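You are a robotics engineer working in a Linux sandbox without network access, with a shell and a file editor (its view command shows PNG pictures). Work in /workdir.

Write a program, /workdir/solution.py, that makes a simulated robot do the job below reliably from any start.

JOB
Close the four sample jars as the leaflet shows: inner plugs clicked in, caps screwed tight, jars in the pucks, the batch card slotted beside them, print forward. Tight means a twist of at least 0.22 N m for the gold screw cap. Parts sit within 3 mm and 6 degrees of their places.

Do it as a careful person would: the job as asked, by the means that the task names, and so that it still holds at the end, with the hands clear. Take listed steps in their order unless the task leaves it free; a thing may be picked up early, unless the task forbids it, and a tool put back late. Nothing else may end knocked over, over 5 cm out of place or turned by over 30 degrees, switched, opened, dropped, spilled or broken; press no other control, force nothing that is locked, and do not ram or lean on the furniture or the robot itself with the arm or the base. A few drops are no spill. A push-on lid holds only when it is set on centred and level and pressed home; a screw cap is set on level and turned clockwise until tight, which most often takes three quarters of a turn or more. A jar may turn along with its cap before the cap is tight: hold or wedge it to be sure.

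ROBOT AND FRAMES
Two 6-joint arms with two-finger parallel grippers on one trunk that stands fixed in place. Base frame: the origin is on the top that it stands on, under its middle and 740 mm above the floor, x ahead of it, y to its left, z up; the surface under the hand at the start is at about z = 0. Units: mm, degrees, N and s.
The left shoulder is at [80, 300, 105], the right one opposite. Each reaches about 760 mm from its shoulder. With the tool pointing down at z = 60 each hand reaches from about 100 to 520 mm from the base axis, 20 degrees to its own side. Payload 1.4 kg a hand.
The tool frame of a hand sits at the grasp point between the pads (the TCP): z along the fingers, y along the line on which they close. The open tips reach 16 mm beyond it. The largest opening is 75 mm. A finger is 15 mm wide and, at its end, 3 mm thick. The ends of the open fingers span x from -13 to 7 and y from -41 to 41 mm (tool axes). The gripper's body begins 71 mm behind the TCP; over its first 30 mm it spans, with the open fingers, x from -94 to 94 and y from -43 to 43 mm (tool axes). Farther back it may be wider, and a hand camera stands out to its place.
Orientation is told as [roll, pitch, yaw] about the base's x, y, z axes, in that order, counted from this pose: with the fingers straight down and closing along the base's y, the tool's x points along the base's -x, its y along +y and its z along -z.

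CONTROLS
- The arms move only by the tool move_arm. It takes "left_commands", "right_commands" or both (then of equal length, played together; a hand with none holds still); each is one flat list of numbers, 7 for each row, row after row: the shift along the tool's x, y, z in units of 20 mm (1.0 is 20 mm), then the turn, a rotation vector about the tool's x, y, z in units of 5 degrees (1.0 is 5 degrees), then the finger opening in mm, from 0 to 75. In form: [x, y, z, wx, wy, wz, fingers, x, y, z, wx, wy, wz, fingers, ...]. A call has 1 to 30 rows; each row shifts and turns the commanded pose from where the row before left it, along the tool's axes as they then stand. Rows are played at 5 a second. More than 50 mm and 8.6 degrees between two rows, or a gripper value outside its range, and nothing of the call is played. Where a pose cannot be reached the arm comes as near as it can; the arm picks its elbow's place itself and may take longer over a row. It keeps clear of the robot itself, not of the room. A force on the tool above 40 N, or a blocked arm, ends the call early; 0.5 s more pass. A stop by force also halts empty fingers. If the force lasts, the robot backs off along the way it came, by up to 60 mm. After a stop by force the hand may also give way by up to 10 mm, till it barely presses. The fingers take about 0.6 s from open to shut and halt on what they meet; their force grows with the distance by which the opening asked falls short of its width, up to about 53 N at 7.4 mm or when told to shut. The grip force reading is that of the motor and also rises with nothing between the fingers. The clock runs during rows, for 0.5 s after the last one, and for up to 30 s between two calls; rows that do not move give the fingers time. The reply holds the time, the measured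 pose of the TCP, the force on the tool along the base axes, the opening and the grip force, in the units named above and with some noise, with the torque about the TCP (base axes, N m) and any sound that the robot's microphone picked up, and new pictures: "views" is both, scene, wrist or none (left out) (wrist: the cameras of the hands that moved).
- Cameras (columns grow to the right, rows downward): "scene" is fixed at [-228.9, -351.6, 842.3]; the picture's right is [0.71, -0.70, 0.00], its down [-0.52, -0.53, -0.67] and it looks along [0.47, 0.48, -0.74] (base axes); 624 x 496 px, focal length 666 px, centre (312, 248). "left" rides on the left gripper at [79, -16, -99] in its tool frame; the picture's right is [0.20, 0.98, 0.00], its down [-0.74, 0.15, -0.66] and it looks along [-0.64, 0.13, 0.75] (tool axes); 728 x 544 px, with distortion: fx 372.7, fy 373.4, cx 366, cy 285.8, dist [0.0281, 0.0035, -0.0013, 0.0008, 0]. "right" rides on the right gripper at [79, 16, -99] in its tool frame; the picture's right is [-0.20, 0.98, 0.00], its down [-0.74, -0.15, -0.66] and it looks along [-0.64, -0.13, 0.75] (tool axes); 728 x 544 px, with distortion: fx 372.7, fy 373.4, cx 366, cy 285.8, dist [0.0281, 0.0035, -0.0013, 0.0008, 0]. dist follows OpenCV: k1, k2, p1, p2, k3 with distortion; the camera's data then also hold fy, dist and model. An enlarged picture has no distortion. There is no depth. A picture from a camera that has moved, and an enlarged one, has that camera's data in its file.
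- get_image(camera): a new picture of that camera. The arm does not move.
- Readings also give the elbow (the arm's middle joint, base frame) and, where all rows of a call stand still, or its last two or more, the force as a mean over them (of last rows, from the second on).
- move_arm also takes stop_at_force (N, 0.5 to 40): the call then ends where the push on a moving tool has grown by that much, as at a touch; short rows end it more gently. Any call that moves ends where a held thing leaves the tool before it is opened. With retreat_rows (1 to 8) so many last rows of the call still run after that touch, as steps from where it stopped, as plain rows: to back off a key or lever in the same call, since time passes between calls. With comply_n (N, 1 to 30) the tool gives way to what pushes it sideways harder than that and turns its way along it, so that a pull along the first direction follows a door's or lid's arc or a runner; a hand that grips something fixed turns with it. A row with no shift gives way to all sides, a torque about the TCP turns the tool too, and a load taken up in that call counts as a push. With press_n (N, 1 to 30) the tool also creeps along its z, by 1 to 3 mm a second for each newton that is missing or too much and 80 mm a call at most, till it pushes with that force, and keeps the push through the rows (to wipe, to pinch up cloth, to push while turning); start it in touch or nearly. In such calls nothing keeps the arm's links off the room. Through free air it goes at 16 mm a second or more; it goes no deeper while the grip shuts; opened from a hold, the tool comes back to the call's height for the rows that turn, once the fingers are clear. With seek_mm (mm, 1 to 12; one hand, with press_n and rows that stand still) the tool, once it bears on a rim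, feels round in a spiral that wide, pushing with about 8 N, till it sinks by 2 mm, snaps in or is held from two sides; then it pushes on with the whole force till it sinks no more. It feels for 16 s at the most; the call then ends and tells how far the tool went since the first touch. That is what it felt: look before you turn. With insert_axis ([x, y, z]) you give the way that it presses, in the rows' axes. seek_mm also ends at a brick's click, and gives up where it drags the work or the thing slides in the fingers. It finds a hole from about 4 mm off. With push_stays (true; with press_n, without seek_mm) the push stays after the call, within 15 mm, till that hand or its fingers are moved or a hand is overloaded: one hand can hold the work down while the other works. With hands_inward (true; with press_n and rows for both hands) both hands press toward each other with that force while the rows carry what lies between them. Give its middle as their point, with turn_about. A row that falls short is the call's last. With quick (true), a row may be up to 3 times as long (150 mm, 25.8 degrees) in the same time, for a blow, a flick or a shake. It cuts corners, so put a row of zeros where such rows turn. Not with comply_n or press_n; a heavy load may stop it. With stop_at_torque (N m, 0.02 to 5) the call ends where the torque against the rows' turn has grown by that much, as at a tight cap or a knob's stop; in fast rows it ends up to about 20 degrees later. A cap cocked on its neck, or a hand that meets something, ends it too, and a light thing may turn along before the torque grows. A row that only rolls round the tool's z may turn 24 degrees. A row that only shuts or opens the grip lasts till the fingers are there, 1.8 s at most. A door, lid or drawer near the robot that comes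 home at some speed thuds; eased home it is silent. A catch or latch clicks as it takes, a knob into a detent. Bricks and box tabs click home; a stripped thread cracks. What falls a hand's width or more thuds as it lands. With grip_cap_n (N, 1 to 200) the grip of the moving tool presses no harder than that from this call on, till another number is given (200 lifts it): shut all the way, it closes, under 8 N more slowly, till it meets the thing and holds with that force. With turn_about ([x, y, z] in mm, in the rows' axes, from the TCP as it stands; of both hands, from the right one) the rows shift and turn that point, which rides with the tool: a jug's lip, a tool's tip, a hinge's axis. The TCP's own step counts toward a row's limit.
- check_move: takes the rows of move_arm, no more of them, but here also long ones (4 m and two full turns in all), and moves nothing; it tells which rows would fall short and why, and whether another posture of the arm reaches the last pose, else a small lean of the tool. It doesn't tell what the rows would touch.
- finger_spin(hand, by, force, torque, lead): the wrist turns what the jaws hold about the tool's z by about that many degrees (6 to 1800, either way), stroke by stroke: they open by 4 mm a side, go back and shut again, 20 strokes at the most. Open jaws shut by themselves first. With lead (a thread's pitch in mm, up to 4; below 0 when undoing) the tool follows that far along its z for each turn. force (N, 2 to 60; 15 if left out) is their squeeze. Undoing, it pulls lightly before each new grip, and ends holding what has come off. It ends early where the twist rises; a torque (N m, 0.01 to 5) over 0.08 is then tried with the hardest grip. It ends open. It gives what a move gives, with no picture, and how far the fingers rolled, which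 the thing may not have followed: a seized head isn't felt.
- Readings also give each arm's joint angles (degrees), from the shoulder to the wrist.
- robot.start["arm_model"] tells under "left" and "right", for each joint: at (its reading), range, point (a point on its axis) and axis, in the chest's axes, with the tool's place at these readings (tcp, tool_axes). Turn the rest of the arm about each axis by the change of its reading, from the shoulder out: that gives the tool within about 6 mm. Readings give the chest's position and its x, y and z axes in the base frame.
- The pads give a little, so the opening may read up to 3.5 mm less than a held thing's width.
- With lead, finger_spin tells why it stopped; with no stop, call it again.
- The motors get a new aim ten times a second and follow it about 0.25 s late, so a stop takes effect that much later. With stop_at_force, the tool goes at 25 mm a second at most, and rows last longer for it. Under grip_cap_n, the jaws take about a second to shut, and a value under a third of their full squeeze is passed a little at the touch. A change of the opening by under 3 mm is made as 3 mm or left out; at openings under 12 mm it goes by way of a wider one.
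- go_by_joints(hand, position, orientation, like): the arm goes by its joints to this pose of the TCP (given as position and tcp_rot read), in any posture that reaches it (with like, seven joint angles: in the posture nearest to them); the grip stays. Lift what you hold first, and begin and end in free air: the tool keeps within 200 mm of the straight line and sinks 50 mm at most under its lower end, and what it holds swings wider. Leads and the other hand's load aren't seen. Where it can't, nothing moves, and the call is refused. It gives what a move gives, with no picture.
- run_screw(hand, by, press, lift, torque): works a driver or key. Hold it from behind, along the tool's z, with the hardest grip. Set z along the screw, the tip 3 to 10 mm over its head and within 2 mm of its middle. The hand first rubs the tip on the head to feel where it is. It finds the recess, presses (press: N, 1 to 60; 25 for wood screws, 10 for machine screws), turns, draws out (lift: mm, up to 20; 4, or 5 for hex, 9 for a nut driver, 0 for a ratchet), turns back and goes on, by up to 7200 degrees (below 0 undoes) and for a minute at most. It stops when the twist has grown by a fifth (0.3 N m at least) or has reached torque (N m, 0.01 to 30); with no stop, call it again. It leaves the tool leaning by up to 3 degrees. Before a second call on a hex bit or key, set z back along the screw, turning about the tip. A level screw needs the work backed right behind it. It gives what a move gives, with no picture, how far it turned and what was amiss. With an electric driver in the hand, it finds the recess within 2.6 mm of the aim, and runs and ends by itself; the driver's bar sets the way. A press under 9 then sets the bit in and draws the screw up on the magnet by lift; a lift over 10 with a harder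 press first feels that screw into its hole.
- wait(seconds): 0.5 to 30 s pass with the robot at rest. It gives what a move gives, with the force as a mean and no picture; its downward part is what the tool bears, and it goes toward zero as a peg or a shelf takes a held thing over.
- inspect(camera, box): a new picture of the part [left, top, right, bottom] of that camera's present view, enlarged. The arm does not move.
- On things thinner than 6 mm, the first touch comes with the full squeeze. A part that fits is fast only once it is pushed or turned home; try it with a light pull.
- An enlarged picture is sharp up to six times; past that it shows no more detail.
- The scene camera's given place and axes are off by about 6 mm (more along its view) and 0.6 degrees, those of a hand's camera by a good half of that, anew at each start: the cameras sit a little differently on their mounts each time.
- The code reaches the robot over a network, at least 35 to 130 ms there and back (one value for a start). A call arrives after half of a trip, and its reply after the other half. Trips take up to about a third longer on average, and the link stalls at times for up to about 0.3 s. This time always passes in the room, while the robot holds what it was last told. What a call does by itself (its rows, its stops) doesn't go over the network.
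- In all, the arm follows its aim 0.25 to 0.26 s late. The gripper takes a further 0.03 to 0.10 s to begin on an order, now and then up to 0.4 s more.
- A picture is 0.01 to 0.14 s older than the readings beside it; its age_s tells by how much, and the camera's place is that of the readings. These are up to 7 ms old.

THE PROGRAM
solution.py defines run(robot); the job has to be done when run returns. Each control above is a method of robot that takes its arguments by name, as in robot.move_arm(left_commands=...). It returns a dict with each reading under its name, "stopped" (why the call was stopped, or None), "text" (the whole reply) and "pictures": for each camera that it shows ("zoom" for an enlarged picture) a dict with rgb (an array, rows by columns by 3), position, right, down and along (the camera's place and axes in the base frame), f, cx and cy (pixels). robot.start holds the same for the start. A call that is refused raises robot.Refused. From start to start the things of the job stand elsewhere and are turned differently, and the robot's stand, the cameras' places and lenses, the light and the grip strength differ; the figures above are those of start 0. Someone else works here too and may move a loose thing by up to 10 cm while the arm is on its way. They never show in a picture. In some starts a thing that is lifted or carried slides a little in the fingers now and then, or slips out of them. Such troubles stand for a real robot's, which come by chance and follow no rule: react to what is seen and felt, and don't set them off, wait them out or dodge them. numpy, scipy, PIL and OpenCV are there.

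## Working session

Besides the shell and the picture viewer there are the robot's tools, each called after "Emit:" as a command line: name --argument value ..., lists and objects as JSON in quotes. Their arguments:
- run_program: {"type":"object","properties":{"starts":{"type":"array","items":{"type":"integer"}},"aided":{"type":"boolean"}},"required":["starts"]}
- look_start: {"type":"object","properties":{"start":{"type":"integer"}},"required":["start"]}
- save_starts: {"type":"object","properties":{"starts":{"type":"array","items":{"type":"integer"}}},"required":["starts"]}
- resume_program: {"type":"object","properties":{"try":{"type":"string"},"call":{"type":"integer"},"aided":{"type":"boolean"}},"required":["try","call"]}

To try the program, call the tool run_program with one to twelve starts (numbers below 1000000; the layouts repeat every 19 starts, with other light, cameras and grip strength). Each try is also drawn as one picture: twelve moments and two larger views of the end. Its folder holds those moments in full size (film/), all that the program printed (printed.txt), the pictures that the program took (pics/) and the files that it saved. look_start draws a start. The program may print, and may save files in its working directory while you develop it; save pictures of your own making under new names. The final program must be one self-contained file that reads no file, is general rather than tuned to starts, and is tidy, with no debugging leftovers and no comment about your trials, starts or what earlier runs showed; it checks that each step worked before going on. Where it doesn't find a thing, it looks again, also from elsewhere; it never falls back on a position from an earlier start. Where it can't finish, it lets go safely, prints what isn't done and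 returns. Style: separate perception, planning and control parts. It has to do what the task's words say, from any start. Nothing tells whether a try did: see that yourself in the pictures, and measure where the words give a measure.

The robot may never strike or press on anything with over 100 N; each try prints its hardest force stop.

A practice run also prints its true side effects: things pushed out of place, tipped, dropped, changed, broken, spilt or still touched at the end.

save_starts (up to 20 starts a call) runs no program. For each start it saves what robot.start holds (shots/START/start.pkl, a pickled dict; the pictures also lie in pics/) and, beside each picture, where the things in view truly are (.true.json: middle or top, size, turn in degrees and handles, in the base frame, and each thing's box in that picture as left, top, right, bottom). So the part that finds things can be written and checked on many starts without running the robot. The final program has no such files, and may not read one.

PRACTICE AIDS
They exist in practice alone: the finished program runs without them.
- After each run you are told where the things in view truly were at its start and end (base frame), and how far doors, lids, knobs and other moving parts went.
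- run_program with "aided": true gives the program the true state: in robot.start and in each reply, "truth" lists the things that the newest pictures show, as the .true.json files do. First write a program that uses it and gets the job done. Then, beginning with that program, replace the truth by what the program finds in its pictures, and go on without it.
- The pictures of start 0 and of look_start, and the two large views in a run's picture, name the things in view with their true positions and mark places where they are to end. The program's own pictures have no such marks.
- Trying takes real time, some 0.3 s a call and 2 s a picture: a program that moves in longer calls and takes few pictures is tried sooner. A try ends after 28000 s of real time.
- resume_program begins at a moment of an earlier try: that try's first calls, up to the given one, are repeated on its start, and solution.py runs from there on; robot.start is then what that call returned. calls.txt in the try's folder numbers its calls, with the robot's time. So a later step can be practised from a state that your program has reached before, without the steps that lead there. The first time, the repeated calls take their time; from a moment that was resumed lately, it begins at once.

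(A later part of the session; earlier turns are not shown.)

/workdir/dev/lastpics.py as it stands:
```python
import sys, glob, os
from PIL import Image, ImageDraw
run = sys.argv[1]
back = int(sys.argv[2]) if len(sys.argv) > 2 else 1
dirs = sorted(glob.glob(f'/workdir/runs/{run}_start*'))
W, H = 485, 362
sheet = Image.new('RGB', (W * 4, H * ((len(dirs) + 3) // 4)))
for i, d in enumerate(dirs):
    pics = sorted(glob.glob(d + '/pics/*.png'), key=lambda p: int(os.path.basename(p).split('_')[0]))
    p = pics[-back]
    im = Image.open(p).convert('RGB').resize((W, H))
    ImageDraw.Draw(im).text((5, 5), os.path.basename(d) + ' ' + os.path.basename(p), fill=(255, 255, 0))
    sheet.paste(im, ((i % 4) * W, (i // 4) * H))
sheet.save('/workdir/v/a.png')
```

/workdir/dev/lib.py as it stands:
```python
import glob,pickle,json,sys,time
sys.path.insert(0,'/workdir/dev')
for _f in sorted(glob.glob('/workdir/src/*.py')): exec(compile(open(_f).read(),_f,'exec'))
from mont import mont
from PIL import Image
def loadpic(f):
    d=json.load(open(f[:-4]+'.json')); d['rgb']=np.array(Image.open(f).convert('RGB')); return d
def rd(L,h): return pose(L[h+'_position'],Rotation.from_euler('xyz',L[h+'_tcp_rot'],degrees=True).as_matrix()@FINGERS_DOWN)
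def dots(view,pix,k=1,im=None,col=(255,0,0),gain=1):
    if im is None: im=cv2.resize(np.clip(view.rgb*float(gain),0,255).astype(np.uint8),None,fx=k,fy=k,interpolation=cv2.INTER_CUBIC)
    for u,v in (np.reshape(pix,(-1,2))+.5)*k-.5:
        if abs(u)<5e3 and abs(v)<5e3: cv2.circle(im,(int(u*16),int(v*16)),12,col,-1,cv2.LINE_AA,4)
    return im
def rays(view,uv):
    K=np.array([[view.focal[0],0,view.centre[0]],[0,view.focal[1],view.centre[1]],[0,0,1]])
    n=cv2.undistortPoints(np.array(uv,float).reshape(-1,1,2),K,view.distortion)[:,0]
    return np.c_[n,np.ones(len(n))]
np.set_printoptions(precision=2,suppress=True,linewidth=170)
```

```bash
cd /workdir; cat dev/debug.py
```

```text
# ---- dev only: tracing by wrapping
import pickle, time as _time, functools, traceback
np.set_printoptions(precision=1, suppress=True, linewidth=200)
_out = open("dev.txt", "w"); _L = [None]; _calls = [0]; _t0 = _time.time(); TRUTH = {}
_print = print
def say(*a):
    _print(f"[{_L[0].latest['t']:.0f} #{_calls[0]}]" if _L[0] else "", *a, file=_out); _out.flush()
def print(*a):
    say("PRINT", *a)
    if "tight at" not in str(a[0]): _print(*a)
def extra(L):
    keep = [l for l in L["text"].splitlines() if not l.startswith(("t:", "left_", "right_", "chest", "truth", "left joints allow", "right joints allow", "stops so far", "picture"))]
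    return " / ".join(keep)[:300]
LOG = []
_call = Link.call
def _logged(self, control, **a):
    _L[0] = self; r = _call(self, control, **a); _calls[0] += 1
    if r.get("truth"): TRUTH["t"] = r["truth"]
    if control == "move_arm" and extra(r): say("   *", extra(r))
    LOG.append((control, a, {k: v for k, v in r.items() if k != "pictures" and (k != "truth" or control == "get_image")})); return r
Link.call = _logged
def tr(kind, at, within=45):
    T = [t for t in TRUTH.get("t", []) if t["name"].endswith(kind.name) and gap(t["centre"], at) < within]
    return " ".join(f"T{[round(x) for x in t['centre'][:2]]}z{t['foot_top_z']}t{t['tilt']}y{t['yaw']:.0f}" for t in T)
_n = [0]; VIEWS = []
def wrap(cls, name, after=None, before=None):
    get = (lambda n: globals()[n]) if cls is None else (lambda n: getattr(cls, n))
    f = get(name)
    @functools.wraps(f)
    def g(*a, **k):
        if before: before(*a, **k)
        r = f(*a, **k)
        if after: after(r, *a, **k)
        return r
    if cls is None: globals()[name] = g
    else: setattr(cls, name, g)
_last = {}
def _fit(r, view, outline_for, *a, **k):
    _last["dz"] = (view.pose @ r.in_camera)[2, 3] - a[0][2, 3]
    _last["fit"] = r; _last["outline"] = outline_for
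wrap(HandView, "measure", _fit); wrap(HandView, "measure_held", _fit)
def overlay(view, tag):
    fit = _last["fit"]; im = cv2.resize(view.rgb, None, fx=1.5, fy=1.5, interpolation=cv2.INTER_CUBIC)
    o = _last["outline"](inverse(fit.in_camera)[:3, 3]); pix = view.pixels(apply(fit.in_camera, o.points))
    for u, v in (pix[view.shows(pix)] + .5) * 1.5 - .5:
        cv2.circle(im, (int(u * 16), int(v * 16)), 10, (255, 0, 0), -1, cv2.LINE_AA, 4)
    cv2.imwrite(f"o{_calls[0]:04d}_{tag}.jpg", im[..., ::-1])
def sup(): return f"{_last['fit'].support:.2f}/{_last['fit'].count}"
def _look(view, arm):
    _last["view"] = view
    VIEWS.append((_calls[0], arm.side, view.reading, arm.tool_in_camera, arm.width, arm.calibration.state.copy(), arm.calibration.covariance.copy(), None if arm.load is None else (arm.load.kind.name, arm.load.in_tool)))
wrap(Arm, "look", _look)
def things(scene): return " ".join(f"{t.kind.name}({t.position[0]:.0f},{t.position[1]:.0f},{t.position[2]:.0f})" for t in sorted(scene.things, key=lambda t: t.kind.name))
wrap(Scene, "acquire", lambda r, s, v: say("acquire", r, None if s.rack is None else s.rack[:2, 3], v.calibration.state[:6]))
wrap(Scene, "locate", lambda r, *a, **k: _last.update(rack=("R" if _last["fit"].good(.6, 70) or _last["fit"].good(.7, 35) else "r") + sup()))
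wrap(Scene, "take_in", lambda r, s, v: say(" take_in", _last.get("rack"), [s.unaccounted(k) for k in KINDS]))
wrap(Hands, "survey", lambda r, h: say("things", things(h.scene)))
wrap(Hands, "search", lambda r, h, kind, v: say("searched", kind.name, "missing", h.scene.unaccounted(kind), " ".join(f"{t.middle.round()}t{tilt_of(t.pose):.0f}" for t in h.scene.of_kind(kind)), [i for k, i in h.scene.seated if k is kind]))
wrap(Scene, "strangers", lambda r, s, v, kind: say(" strangers", [f"{t.middle.round()}t{tilt_of(t.pose):.0f}q{t.quality:.2f}{'S' * t.stands} {tr(kind, t.middle, 25)}" for t in r]))
wrap(Scene, "likeliest", lambda r, s, vs, t: say("  likeliest of", len(vs), "views for", t.middle, f"t{tilt_of(t.pose):.0f} ->", r and f"{r.middle} t{tilt_of(r.pose):.0f} {tr(r.kind, r.middle, 30)}"))
wrap(Hands, "let_go", before=lambda h, arm: say("  let go", f"tilt {tilt_of(arm.held):.0f} low {lowest_point(arm.load.kind, arm.held):.1f} at {arm.held[:2, 3]} hand tilt {180 - tilt_of(arm.tool):.0f}", arm.value("force")) if not h.scene.on_rack(arm.held[:3, 3]) else 0)
wrap(Scene, "confirm", lambda r, s, v, t, *a: (say("  confirm", t.kind.name, r, sup(), _last["rack"], t.position, "moved", t.position - _last["was"], f"dz {_last['dz']:.1f}", tr(t.kind, t.position)), overlay(v, "confirm") if not r or t.kind is CARD else 0), before=lambda s, v, t, *a: _last.update(was=t.position.copy()))
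wrap(Scene, "measure_seated", lambda r, s, v, k, i: (say("  seated", k.name, sup(), _last["rack"], None if r is None else twist_between(s.seat(k, i), r), tr(k, s.seat(k, i)[:3, 3])), overlay(v, "seated_" + k.name)))
def _held(r, view, outline, in_tool, slack):
    _last["held"] = f"{sup()} {twist_between(in_tool, view.in_tool(r))}"
    if r.support < 0.7 or slack[0] < 1: overlay(view, "held")
wrap(HandView, "measure_held", _held)
wrap(Hands, "watch_load", lambda r, h, arm: say("  held", _last["held"], _last["rack"], "w", arm.width, "at", apply(arm.held, [0, 0, arm.load.kind.height / 2]), f"t{tilt_of(arm.held):.0f}", tr(arm.load.kind, arm.held[:3, 3], 20)))
def lean_of(g): return -math.degrees(math.atan2(-g[0, 2], -g[2, 2])) if abs(g[1, 2]) < 1e-3 else math.degrees(math.acos(-g[2, 2]))
def _plan(ok, h, r):
    say("PLAN" if ok else "REFUSED", f"{r.arm.side} {r.thing.kind.name} {r.thing.position} -> {None if r.place is None else r.place[:3, 3]} merit {r.merit:.1f} lean {lean_of(r.stance.grip):.0f} grip {r.stance.grip[:3, 3]} heading {wrapped(bearing(-r.stance.tool()[:3, 0]) - bearing(r.thing.position - r.arm.foot)):.0f}", "" if ok else LOG[-1][2]["text"][:200])
wrap(Hands, "can_pick", _plan)
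wrap(Hands, "take", lambda r, h, arm, t, part: say("  tips at", round(min(apply(arm.tool, TIP_CORNERS)[:, 2]) - part[2, 3], 1)))
wrap(Hands, "shut_on", lambda r, h, arm, *a: say("  grip w", arm.width, arm.value("finger_force")))
wrap(Hands, "set_down_round", lambda r, h, arm, *a, **k: say("  down", twist_between(r.part, arm.tool @ arm.load.in_tool), arm.value("force")))
wrap(Hands, "insert_card", lambda r, j, arm, slot: say("  down", twist_between(slot, arm.tool @ arm.load.in_tool), arm.value("force")))
wrap(Job, "turn_cap", lambda r, j, arm, st, stroke, force, *a: say(f"  turn {stroke:.0f} F{np.linalg.norm(force):.0f}"))
wrap(Job, "feel_twist", lambda r, j, arm, st, angles, force, *a: say(f"  feel F{np.linalg.norm(force):.0f} twist {r:.2f}"))
wrap(Hands, "wiggle_down", before=lambda *a: say("  WIGGLE"))
wrap(Job, "straighten_plug", before=lambda *a: say("  STRAIGHTEN"))
wrap(Job, "stand_over", lambda r, j, kind, *a, **k: say("  stand_over", kind.name, r[0].side, f"lean {lean_of(r[1].grip):.0f} stroke {r[2]} merit {r[1].merit:.1f}"))
wrap(Link, "heard", lambda r, l, *a: say("  snap at", l.latest["left_force"], l.latest["right_force"]) if r else 0)
SNAPS = {}
def snapshot(j):
    sc = j.scene
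    return copy.deepcopy(dict(
        arms=[dict(state=a.calibration.state, covariance=a.calibration.covariance, angles=a.calibration.angles, aim=a.aim, opening=a.opening, parked=a.parked, tool_in_camera=a.tool_in_camera,
                   load=a.load and (a.load.kind.name, a.load.in_tool, a.load.origin)) for a in j.hands.arms],
        rack=sc.rack, things=[(t.kind.name, t.pose, t.quality) for t in sc.things], seated=[(k.name, i) for k, i in sc.seated], emptied=sc.emptied,
        latest={k: v for k, v in j.link.latest.items() if k not in ("pictures", "truth")}))
def _attempt(j, what, *a):
    say("==", what, f"real {_time.time() - _t0:.0f}"); SNAPS[_calls[0]] = (what, snapshot(j))
wrap(Job, "attempt", before=_attempt)
wrap(Hands, "recover", before=lambda h: say("  RECOVER"))
_run = run
def run(robot):
    try: _run(robot)
    except Exception: say(traceback.format_exc()); raise
    finally:
        say("END real", round(_time.time() - _t0)); pickle.dump((dict(robot.start, pictures=None), LOG, VIEWS, SNAPS), open("log.pkl", "wb"))
```

```bash
cd /workdir && for s in 060_start223 060_start224 061_start230 061_start231 061_start232 061_start234; do echo "== $s"; grep -n -B5 -A1 "arm lost the" runs/$s/dev.txt | cut -c1-200; done
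```

```text
== 060_start223
97-[372 #255]   confirm plug True 0.91/127 r0.60/25 [278.8 522.6  20. ] moved [0.3 0.3 0. ] dz 0.4 T[268, 521]z[20.0, 27.0]t0y-112
98-[374 #257]   confirm plug True 0.94/132 r0.00/0 [279.5 522.1  20. ] moved [ 0.7 -0.5  0. ] dz 1.0 T[268, 521]z[20.0, 27.0]t0y-112
99-[383 #265]   grip w 43.0 11.9
100-[383 #265]   tips at 3.7
101-[389 #268]    * stopped in row 20 (left hand): the held thing left the tool; the commanded pose is now the measured one
102:[389 #268] PRINT the plug of puck 4: the left arm lost the plug
103-[389 #268]   RECOVER
== 060_start224
31-[173 #85]   confirm jar True 0.92/131 R0.79/458 [247.5  95.6   0. ] moved [ 0.6 -0.2  0. ] dz 0.6 T[245, 99]z[0.0, 41.0]t0y-82
32-[175 #87]   confirm jar True 0.93/129 R0.73/383 [247.6  95.5   0. ] moved [ 0.1 -0.2  0. ] dz 0.3 T[245, 99]z[0.0, 41.0]t0y-82
33-[180 #91]   grip w 52.8 27.7
34-[180 #91]   tips at 15.6
35-[183 #92]    * stopped in row 4 (left hand): the held thing left the tool; the commanded pose is now the measured one
36:[183 #92] PRINT the jar of puck 2: the left arm lost the jar
37-[183 #92]   RECOVER
== 061_start230
95-[400 #256]   confirm plug True 1.00/140 R0.77/161 [197.3 195.2  20. ] moved [0.1 0.1 0. ] dz 0.5 T[197, 200]z[20.0, 27.0]t0y-90
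96-[402 #258]   confirm plug True 0.94/131 R0.86/61 [197.2 195.   20. ] moved [-0.1 -0.2  0. ] dz 0.3 T[197, 200]z[20.0, 27.0]t0y-90
97-[411 #266]   grip w 43.3 9.2
98-[411 #266]   tips at 3.7
99-[416 #269]    * stopped in row 5 (left hand): the held thing left the tool; the commanded pose is now the measured one
100:[416 #269] PRINT the plug of puck 3: the left arm lost the plug
101-[416 #269]   RECOVER
== 061_start231
106-[434 #287]   confirm plug True 0.94/132 R0.87/104 [243.3 250.   20. ] moved [ 1.3 -0.9  0. ] dz 0.4 T[237, 246]z[20.0, 27.0]t0y-121
107-[436 #289]   confirm plug True 0.84/118 R0.91/73 [243.3 249.9  20. ] moved [ 0.1 -0.1  0. ] dz 0.2 T[237, 246]z[20.0, 27.0]t0y-121
108-[441 #292]   grip w 42.9 14.2
109-[441 #292]   tips at 3.6
110-[448 #295]    * stopped in row 23 (left hand): the held thing left the tool; the commanded pose is now the measured one
111:[448 #295] PRINT the plug of puck 4: the left arm lost the plug
112-[448 #295]   RECOVER
== 061_start232
31-[166 #88]   confirm jar True 0.92/131 R0.90/295 [251.7 -34.3   0. ] moved [0.1 1.2 0. ] dz 0.7 T[255, -38]z[0.0, 41.0]t0y-21
32-[168 #90]   confirm jar True 0.93/130 R0.72/187 [252.4 -34.5   0. ] moved [ 0.7 -0.2  0. ] dz 0.6 T[255, -38]z[0.0, 41.0]t0y-21
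33-[175 #96]   grip w 52.8 30.5
34-[175 #96]   tips at 14.4
35-[177 #97]    * stopped in row 4 (left hand): the held thing left the tool; the commanded pose is now the measured one
36:[177 #97] PRINT the jar of puck 2: the left arm lost the jar
37-[177 #97]   RECOVER
--
110-[486 #299]   confirm plug True 0.91/127 R0.87/91 [232.9 266.6  20. ] moved [-0.6 -0.7  0. ] dz 0.4 T[231, 263]z[20.0, 27.0]t0y-97
111-[488 #301]   confirm plug True 0.87/121 R0.84/46 [233.  266.5  20. ] moved [ 0.2 -0.1  0. ] dz 0.3 T[231, 263]z[20.0, 27.0]t0y-97
112-[497 #309]   grip w 43.2 13.9
113-[497 #309]   tips at 2.8
114-[503 #312]    * stopped in row 19 (left hand): the held thing left the tool; the commanded pose is now the measured one
115:[503 #312] PRINT the plug of puck 4: the left arm lost the plug
116-[503 #312]   RECOVER
== 061_start234
43-[172 #111]   confirm jar True 0.83/124 r0.89/24 [168.8 284.    0. ] moved [-1.3 -0.4  0. ] dz 0.6 T[167, 280]z[0.0, 41.0]t0y-165
44-[174 #113]   confirm jar True 0.86/122 r0.00/0 [169.3 284.3   0. ] moved [0.5 0.3 0. ] dz 0.2 T[167, 280]z[0.0, 41.0]t0y-165
45-[181 #118]   grip w 52.5 30.0
46-[181 #118]   tips at 15.6
47-[183 #121]    * stopped in row 1 (left hand): the held thing left the tool; the commanded pose is now the measured one
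48:[183 #121] PRINT the jar of puck 4: the left arm lost the jar
49-[183 #121]   RECOVER
```

```bash
cd /workdir; for s in 300 301 305 310; do echo "== $s"; ls runs/063_start$s/pics | grep png | sort -n | tr '\n' ' ' | sed 's/\.png//g; s/_left/L/g; s/_right/R/g' | cut -c1-700; echo; done
```

```text
== 300
000L 000R 000_scene 004L 009R 015L 019L 023L 027L 031L 034L 039L 042L 046L 050L 056R 060R 064R 067R 071R 078L 080L 088L 090L 105L 108L 110L 124L 127L 129L 138L 140L 155L 160R 165R 167R 180R 182R 194R 198R 200R 209R 211R 222R 227L 229L 238L 241L 250L 261L 263L 272L 274L 289L 300L 302L 310L 312L 326R 336L 338L 348L 350L 366R 378L 380L 394L 396L 409L 468L 472R 474R 483R 485R 501L 553L 557R 559R 568R 570R 585R 644R 647R 649R 655R 657R 675R 754R 757R 759R 775R 777R 792R 

== 301
000L 000R 000_scene 004L 009R 015L 019L 023L 027L 031L 035L 039L 042L 046L 050L 056R 060R 064R 067R 071R 078L 080L 092L 096L 098L 106L 108L 122L 126L 128L 138L 140L 154L 160R 162R 173R 175R 186R 190R 192R 201R 203R 213R 218L 220L 234L 236L 248L 259L 261L 276L 278L 287L 298L 300L 311L 313L 326R 339L 341L 353L 356L 359L 362L 365L 368L 372L 375L 394L 401R 403R 412R 414R 428R 440L 442L 453L 455L 470L 520L 524R 527R 536R 538R 557L 611L 616R 618R 626R 628R 645R 701R 704R 706R 715R 717R 735R 788R 791R 793R 805R 808R 820R 

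== 305
000L 000R 000_scene 004L 010R 017L 021L 025L 029L 033L 037L 041L 045L 049L 053L 058R 062R 065R 069R 073R 076R 080R 083R 087R 090R 095L 099L 101L 112L 114L 122L 126L 128L 137L 139L 151L 154L 156L 165L 167L 178L 181L 183L 197L 199L 207L 210L 212L 233L 235L 244L 255L 257L 268L 270L 285L 294L 296L 313L 316L 319L 322L 325L 329L 332L 335L 353L 357L 359L 366L 368L 379L 388L 390L 401L 403L 412L 423L 425L 436L 438L 450L 499L 503L 505L 512L 514L 532L 583L 586L 588L 597L 599L 611L 663L 667L 669L 676L 678L 690L 739L 743R 745R 756R 758R 772R 

== 310
000L 000R 000_scene 004L 010R 017L 021L 025L 029L 033L 037L 041L 045L 047L 060L 065L 067L 073L 075L 084L 086L 100L 104L 106L 118L 120L 131L 134L 137L 152L 154L 163L 166L 169L 176L 179L 193L 196L 198L 209L 211L 222L 233L 235L 252L 254L 264L 273L 275L 295L 297L 310L 320L 322L 340L 342L 351L 362L 364L 375L 378L 392L 443L 446L 448L 463L 465L 479L 533L 536L 538L 551L 553L 569L 623L 626L 628L 635L 637L 652L 704L 707L 709L 722L 724L 737L 
```

```bash
cd /workdir && for f in $(grep -l "arm lost the\|left the tool" runs/0[3-6]*_start*/dev.txt | grep -v "^runs/05[0-3]"); do s=$(echo $f | sed 's/.*start//; s/\/.*//'); echo "== $f layout $((s % 19))"; grep -B5 "left the tool" $f | grep "PLAN\|confirm\|grip w\|tips at\|left the tool" | tail -4 | cut -c1-150; done 2>/dev/null | head -100
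```

```text
== runs/038_start35/dev.txt layout 16
[141 #65]   confirm jar True 0.94/130 R0.82/464 [300.5  63.2   0. ] moved [ 0.1 -0.2  0. ] T[300, 65]z[0.0, 41.0]t0y-68
[147 #69]   grip w 52.4 27.1
[147 #69]   tips at 14.8
[149 #72]    * stopped in row 1 (left hand): the held thing left the tool; the commanded pose is now the measured one
== runs/039_start43/dev.txt layout 5
[102 #56]   confirm jar True 0.92/129 R0.75/251 [225.9 200.4   0. ] moved [ 0.5 -0.1  0. ] T[224, 206]z[0.0, 41.0]t0y-101
[111 #65]   grip w 52.5 26.2
[111 #65]   tips at 16.3
[114 #68]    * stopped in row 4 (left hand): the held thing left the tool; the commanded pose is now the measured one
== runs/039_start52/dev.txt layout 14
[242 #156]   confirm plug True 0.92/129 R0.83/53 [251.8 460.9  20. ] moved [ 0.8 -0.3  0. ] T[244, 460]z[20.0, 27.0]t0y-112
[246 #159]   grip w 43.2 9.2
[246 #159]   tips at 1.9
[250 #162]    * stopped in row 5 (left hand): the held thing left the tool; the commanded pose is now the measured one
== runs/049_start134/dev.txt layout 1
[428 #279]   confirm plug True 0.89/125 r0.00/0 [266.6 565.3  20. ] moved [-0.8 -0.1  0. ] T[266, 564]z[20.0, 27.0]t0y-67
[440 #290]   grip w 43.4 9.7
[440 #290]   tips at 2.5
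[446 #293]    * stopped in row 19 (left hand): the held thing left the tool; the commanded pose is now the measured one
== runs/049_start149/dev.txt layout 16
[426 #268]   confirm plug True 0.82/115 R0.76/62 [194.  262.6  20. ] moved [ 0.  -0.1  0. ] T[193, 264]z[20.0, 27.0]t0y-90
[432 #273]   grip w 43.0 14.9
[432 #273]   tips at 2.1
[437 #276]    * stopped in row 6 (left hand): the held thing left the tool; the commanded pose is now the measured one
== runs/054_start205/dev.txt layout 15
[280 #171]   confirm plug True 0.91/127 R0.81/64 [320.5 241.   20. ] moved [-0.2  0.4  0. ] dz 0.5 T[320, 243]z[20.0, 27.0]t0y-89
[288 #178]   grip w 43.2 16.3
[288 #178]   tips at 2.5
[292 #181]    * stopped in row 9 (left hand): the held thing left the tool; the commanded pose is now the measured one
== runs/055_start213/dev.txt layout 4
[223 #118]   confirm jar True 0.92/129 R0.78/275 [ 336.5 -107.3    0. ] moved [-0.3  0.3  0. ] dz 0.4 T[342, -109]z[0.0, 41.0]t0y-12
[234 #128]   grip w 52.5 30.9
[234 #128]   tips at 16.3
[238 #131]    * stopped in row 8 (right hand): the held thing left the tool; the commanded pose is now the measured one
== runs/060_start223/dev.txt layout 14
[374 #257]   confirm plug True 0.94/132 r0.00/0 [279.5 522.1  20. ] moved [ 0.7 -0.5  0. ] dz 1.0 T[268, 521]z[20.0, 27.0]t0y-112
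[383 #265]   grip w 43.0 11.9
[383 #265]   tips at 3.7
[389 #268]    * stopped in row 20 (left hand): the held thing left the tool; the commanded pose is now the measured one
== runs/060_start224/dev.txt layout 15
[175 #87]   confirm jar True 0.93/129 R0.73/383 [247.6  95.5   0. ] moved [ 0.1 -0.2  0. ] dz 0.3 T[245, 99]z[0.0, 41.0]t0y-82
[180 #91]   grip w 52.8 27.7
[180 #91]   tips at 15.6
[183 #92]    * stopped in row 4 (left hand): the held thing left the tool; the commanded pose is now the measured one
== runs/061_start230/dev.txt layout 2
[402 #258]   confirm plug True 0.94/131 R0.86/61 [197.2 195.   20. ] moved [-0.1 -0.2  0. ] dz 0.3 T[197, 200]z[20.0, 27.0]t0y-90
[411 #266]   grip w 43.3 9.2
[411 #266]   tips at 3.7
[416 #269]    * stopped in row 5 (left hand): the held thing left the tool; the commanded pose is now the measured one
== runs/061_start231/dev.txt layout 3
[436 #289]   confirm plug True 0.84/118 R0.91/73 [243.3 249.9  20. ] moved [ 0.1 -0.1  0. ] dz 0.2 T[237, 246]z[20.0, 27.0]t0y-121
[441 #292]   grip w 42.9 14.2
[441 #292]   tips at 3.6
[448 #295]    * stopped in row 23 (left hand): the held thing left the tool; the commanded pose is now the measured one
== runs/061_start232/dev.txt layout 4
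[488 #301]   confirm plug True 0.87/121 R0.84/46 [233.  266.5  20. ] moved [ 0.2 -0.1  0. ] dz 0.3 T[231, 263]z[20.0, 27.0]t0y-97
[497 #309]   grip w 43.2 13.9
[497 #309]   tips at 2.8
[503 #312]    * stopped in row 19 (left hand): the held thing left the tool; the commanded pose is now the measured one
== runs/061_start234/dev.txt layout 6
[174 #113]   confirm jar True 0.86/122 r0.00/0 [169.3 284.3   0. ] moved [0.5 0.3 0. ] dz 0.2 T[167, 280]z[0.0, 41.0]t0y-165
[181 #118]   grip w 52.5 30.0
[181 #118]   tips at 15.6
[183 #121]    * stopped in row 1 (left hand): the held thing left the tool; the commanded pose is now the measured one
```

```bash
cd /workdir && for s in 054_start205 060_start224 062_start243; do echo "== $s"; grep -n -A12 "== the jar of puck 2" runs/$s/dev.txt | cut -c1-190; done; cat dev/showlog.py
```

```text
== 054_start205
29:[162 #80] == the jar of puck 2 real 261
30-[162 #81] PLAN left jar [247.5  95.3   0. ] -> [424.   81.5  30. ] merit 12.5 lean 12 grip [-3.5  0.  33.9] heading 0 
31-[167 #83]   confirm jar True 0.91/129 R0.80/457 [248.2  95.2   0. ] moved [ 0.7 -0.1  0. ] dz 0.6 T[245, 99]z[0.0, 41.0]t0y-82
32-[169 #85]   confirm jar True 0.94/132 R0.73/277 [248.6  95.    0. ] moved [ 0.4 -0.2  0. ] dz 0.3 T[245, 99]z[0.0, 41.0]t0y-82
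33-[175 #90]   grip w 52.8 27.7
34-[175 #90]   tips at 15.1
35-[180 #94]   held 0.96/131 [ 0.1 -0.4  0.4  0.1 -0.  -0. ] R0.80/354 w 52.8 at [422.7  81.5  77.6] t1 T[419, 82]z[57.0, 99.0]t1y-81
36-[182 #96]   held 0.93/128 [-0.1 -0.1  0.1 -0.1  0.  -0. ] R0.79/302 w 52.8 at [422.4  82.5  66.6] t1 T[418, 83]z[46.0, 88.0]t1y-81
37-[190 #104]   down [ 0.2  0.8 -0.   0.  -0.1 -0. ] [0.4, 0.4, -1.0]
38-[194 #108]   seated jar 0.86/121 R0.86/391 [ 0.5  0.6  0.1 -0.3  0.  -0. ] T[421, 83]z[30.0, 71.0]t0y-81
39-[194 #108] == the jar of puck 3 real 294
40-[201 #110] PLAN right jar [291.7 -94.6   0. ] -> [425.6  -2.5  30. ] merit 12.0 lean 12 grip [-3.5  0.  33.9] heading 0 
41-[207 #112]   confirm jar True 0.93/132 R0.90/404 [292.1 -94.1   0. ] moved [0.4 0.5 0. ] dz 0.5 T[285, -91]z[0.0, 41.0]t0y-68
== 060_start224
29:[168 #82] == the jar of puck 2 real 305
30-[168 #83] PLAN left jar [246.8  95.8   0. ] -> [423.2  81.2  30. ] merit 12.5 lean 12 grip [-3.5  0.  33.9] heading 0 
31-[173 #85]   confirm jar True 0.92/131 R0.79/458 [247.5  95.6   0. ] moved [ 0.6 -0.2  0. ] dz 0.6 T[245, 99]z[0.0, 41.0]t0y-82
32-[175 #87]   confirm jar True 0.93/129 R0.73/383 [247.6  95.5   0. ] moved [ 0.1 -0.2  0. ] dz 0.3 T[245, 99]z[0.0, 41.0]t0y-82
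33-[180 #91]   grip w 52.8 27.7
34-[180 #91]   tips at 15.6
35-[183 #92]    * stopped in row 4 (left hand): the held thing left the tool; the commanded pose is now the measured one
36-[183 #92] PRINT the jar of puck 2: the left arm lost the jar
37-[183 #92]   RECOVER
38-[188 #97]  strangers ['[246.  98.  20.]t0q0.72S T[244, 101]z[0.0, 41.0]t0y-82', '[238. 102.  40.]t152q0.65 T[244, 101]z[0.0, 41.0]t0y-82', '[237. 101.  42.]t152q0.68 T[244, 101]z[0.0, 41.
39-[188 #97] searched jar missing 0 [290. -94.  20.]t0 [312.  -3.  20.]t0 [246.  98.  20.]t0 [0]
40-[188 #98] PLAN left jar [246.3  97.9   0. ] -> [423.2  81.2  30. ] merit 12.3 lean 12 grip [-3.5  0.  33.9] heading -15 
41-[194 #100]   confirm jar True 0.94/133 R0.80/445 [246.5  97.8   0. ] moved [ 0.2 -0.   0. ] dz 0.6 T[244, 101]z[0.0, 41.0]t0y-82
== 062_start243
29:[166 #88] == the jar of puck 2 real 177
30-[166 #89] PLAN left jar [246.8  95.9   0. ] -> [423.3  81.3  30. ] merit 12.5 lean 12 grip [-3.5  0.  33.9] heading 0 
31-[170 #91]   confirm jar True 0.92/132 R0.79/449 [247.4  95.7   0. ] moved [ 0.5 -0.2  0. ] dz 0.4 T[245, 99]z[0.0, 41.0]t0y-82
32-[172 #93]   confirm jar True 0.95/133 R0.70/219 [247.4  95.9   0. ] moved [0.1 0.2 0. ] dz 0.3 T[245, 99]z[0.0, 41.0]t0y-82
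33-[178 #98]   grip w 52.9 27.4
34-[178 #98]   tips at 14.8
35-[182 #102]   held 0.91/125 [0.4 0.2 0.1 0.2 0.  0. ] R0.76/316 w 52.9 at [421.7  81.3  77.3] t0 T[418, 82]z[57.0, 98.0]t0y-81
36-[184 #104]   held 0.89/122 [-0.1 -0.   0.1  0.   0.  -0. ] R0.71/249 w 52.9 at [421.6  82.   65.4] t1 T[418, 83]z[45.0, 86.0]t1y-81
37-[191 #112]   down [ 0.6  0.5  0.3  0.2 -0.3  0.1] [1.1, -1.6, 0.0]
38-[196 #117]   seated jar 0.92/131 R0.81/330 [ 0.8  0.1  0.1 -0.  -0.1 -0. ] T[421, 82]z[30.0, 71.0]t0y-81
39-[196 #117] == the jar of puck 3 real 208
40-[203 #119] PLAN right jar [290.5 -94.1   0. ] -> [424.5  -2.7  30. ] merit 12.0 lean 12 grip [-3.5  0.  33.9] heading 0 
41-[210 #121]   confirm jar True 0.87/124 R0.89/400 [290.5 -93.8   0. ] moved [0.  0.3 0. ] dz 0.5 T[285, -91]z[0.0, 41.0]t0y-68
# usage: showlog.py run side first last
from lib import *
d=glob.glob(f'/workdir/runs/{sys.argv[1]}*')[0]; side=sys.argv[2]
LOG=pickle.load(open(d+'/log.pkl','rb'))[1]
for n in range(int(sys.argv[3]),int(sys.argv[4])+1):
    c,a,r=LOG[n-1]
    if c!='move_arm': print(n,c,r['text'][:150] if c=='check_move' else ''); continue
    s='left' if 'left_commands' in a else 'right'
    rows=np.array(a[s+'_commands']).reshape(-1,7); R=rd(r,s)[:3,:3]
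    print(n,s[0],f"t{r['t']:.1f} rows{len(rows)} d",R@rows[:,:3].sum(0)*20,'rot',rows[:,3:6].sum(0)*5,'f',rows[-1,6],'| pos',r[s+'_position'],'F',r[s+'_force'],'w',r[s+'_width'],r[s+'_finger_force'],r['stopped'] or '')
```

```bash
cd /workdir && python - <<'EOF'
from PIL import Image, ImageDraw
items = [(300,'090_left'),(300,'105_left'),(301,'092_left'),(301,'356_left'),(301,'365_left'),(301,'375_left'),(305,'313_left'),(305,'316_left'),(305,'335_left'),(310,'047_left'),(310,'060_left'),(310,'065_left')]
W,H=485,362
sheet=Image.new('RGB',(W*4,H*3))
for i,(s,n) in enumerate(items):
    im=Image.open(f'runs/063_start{s}/pics/{n}.png').convert('RGB').resize((W,H))
    ImageDraw.Draw(im).text((5,5),f'{s} {n}',fill=(255,255,0))
    sheet.paste(im,((i%4)*W,(i//4)*H))
sheet.save('v/lost063.png')
EOF
```

```text
(no output)
```

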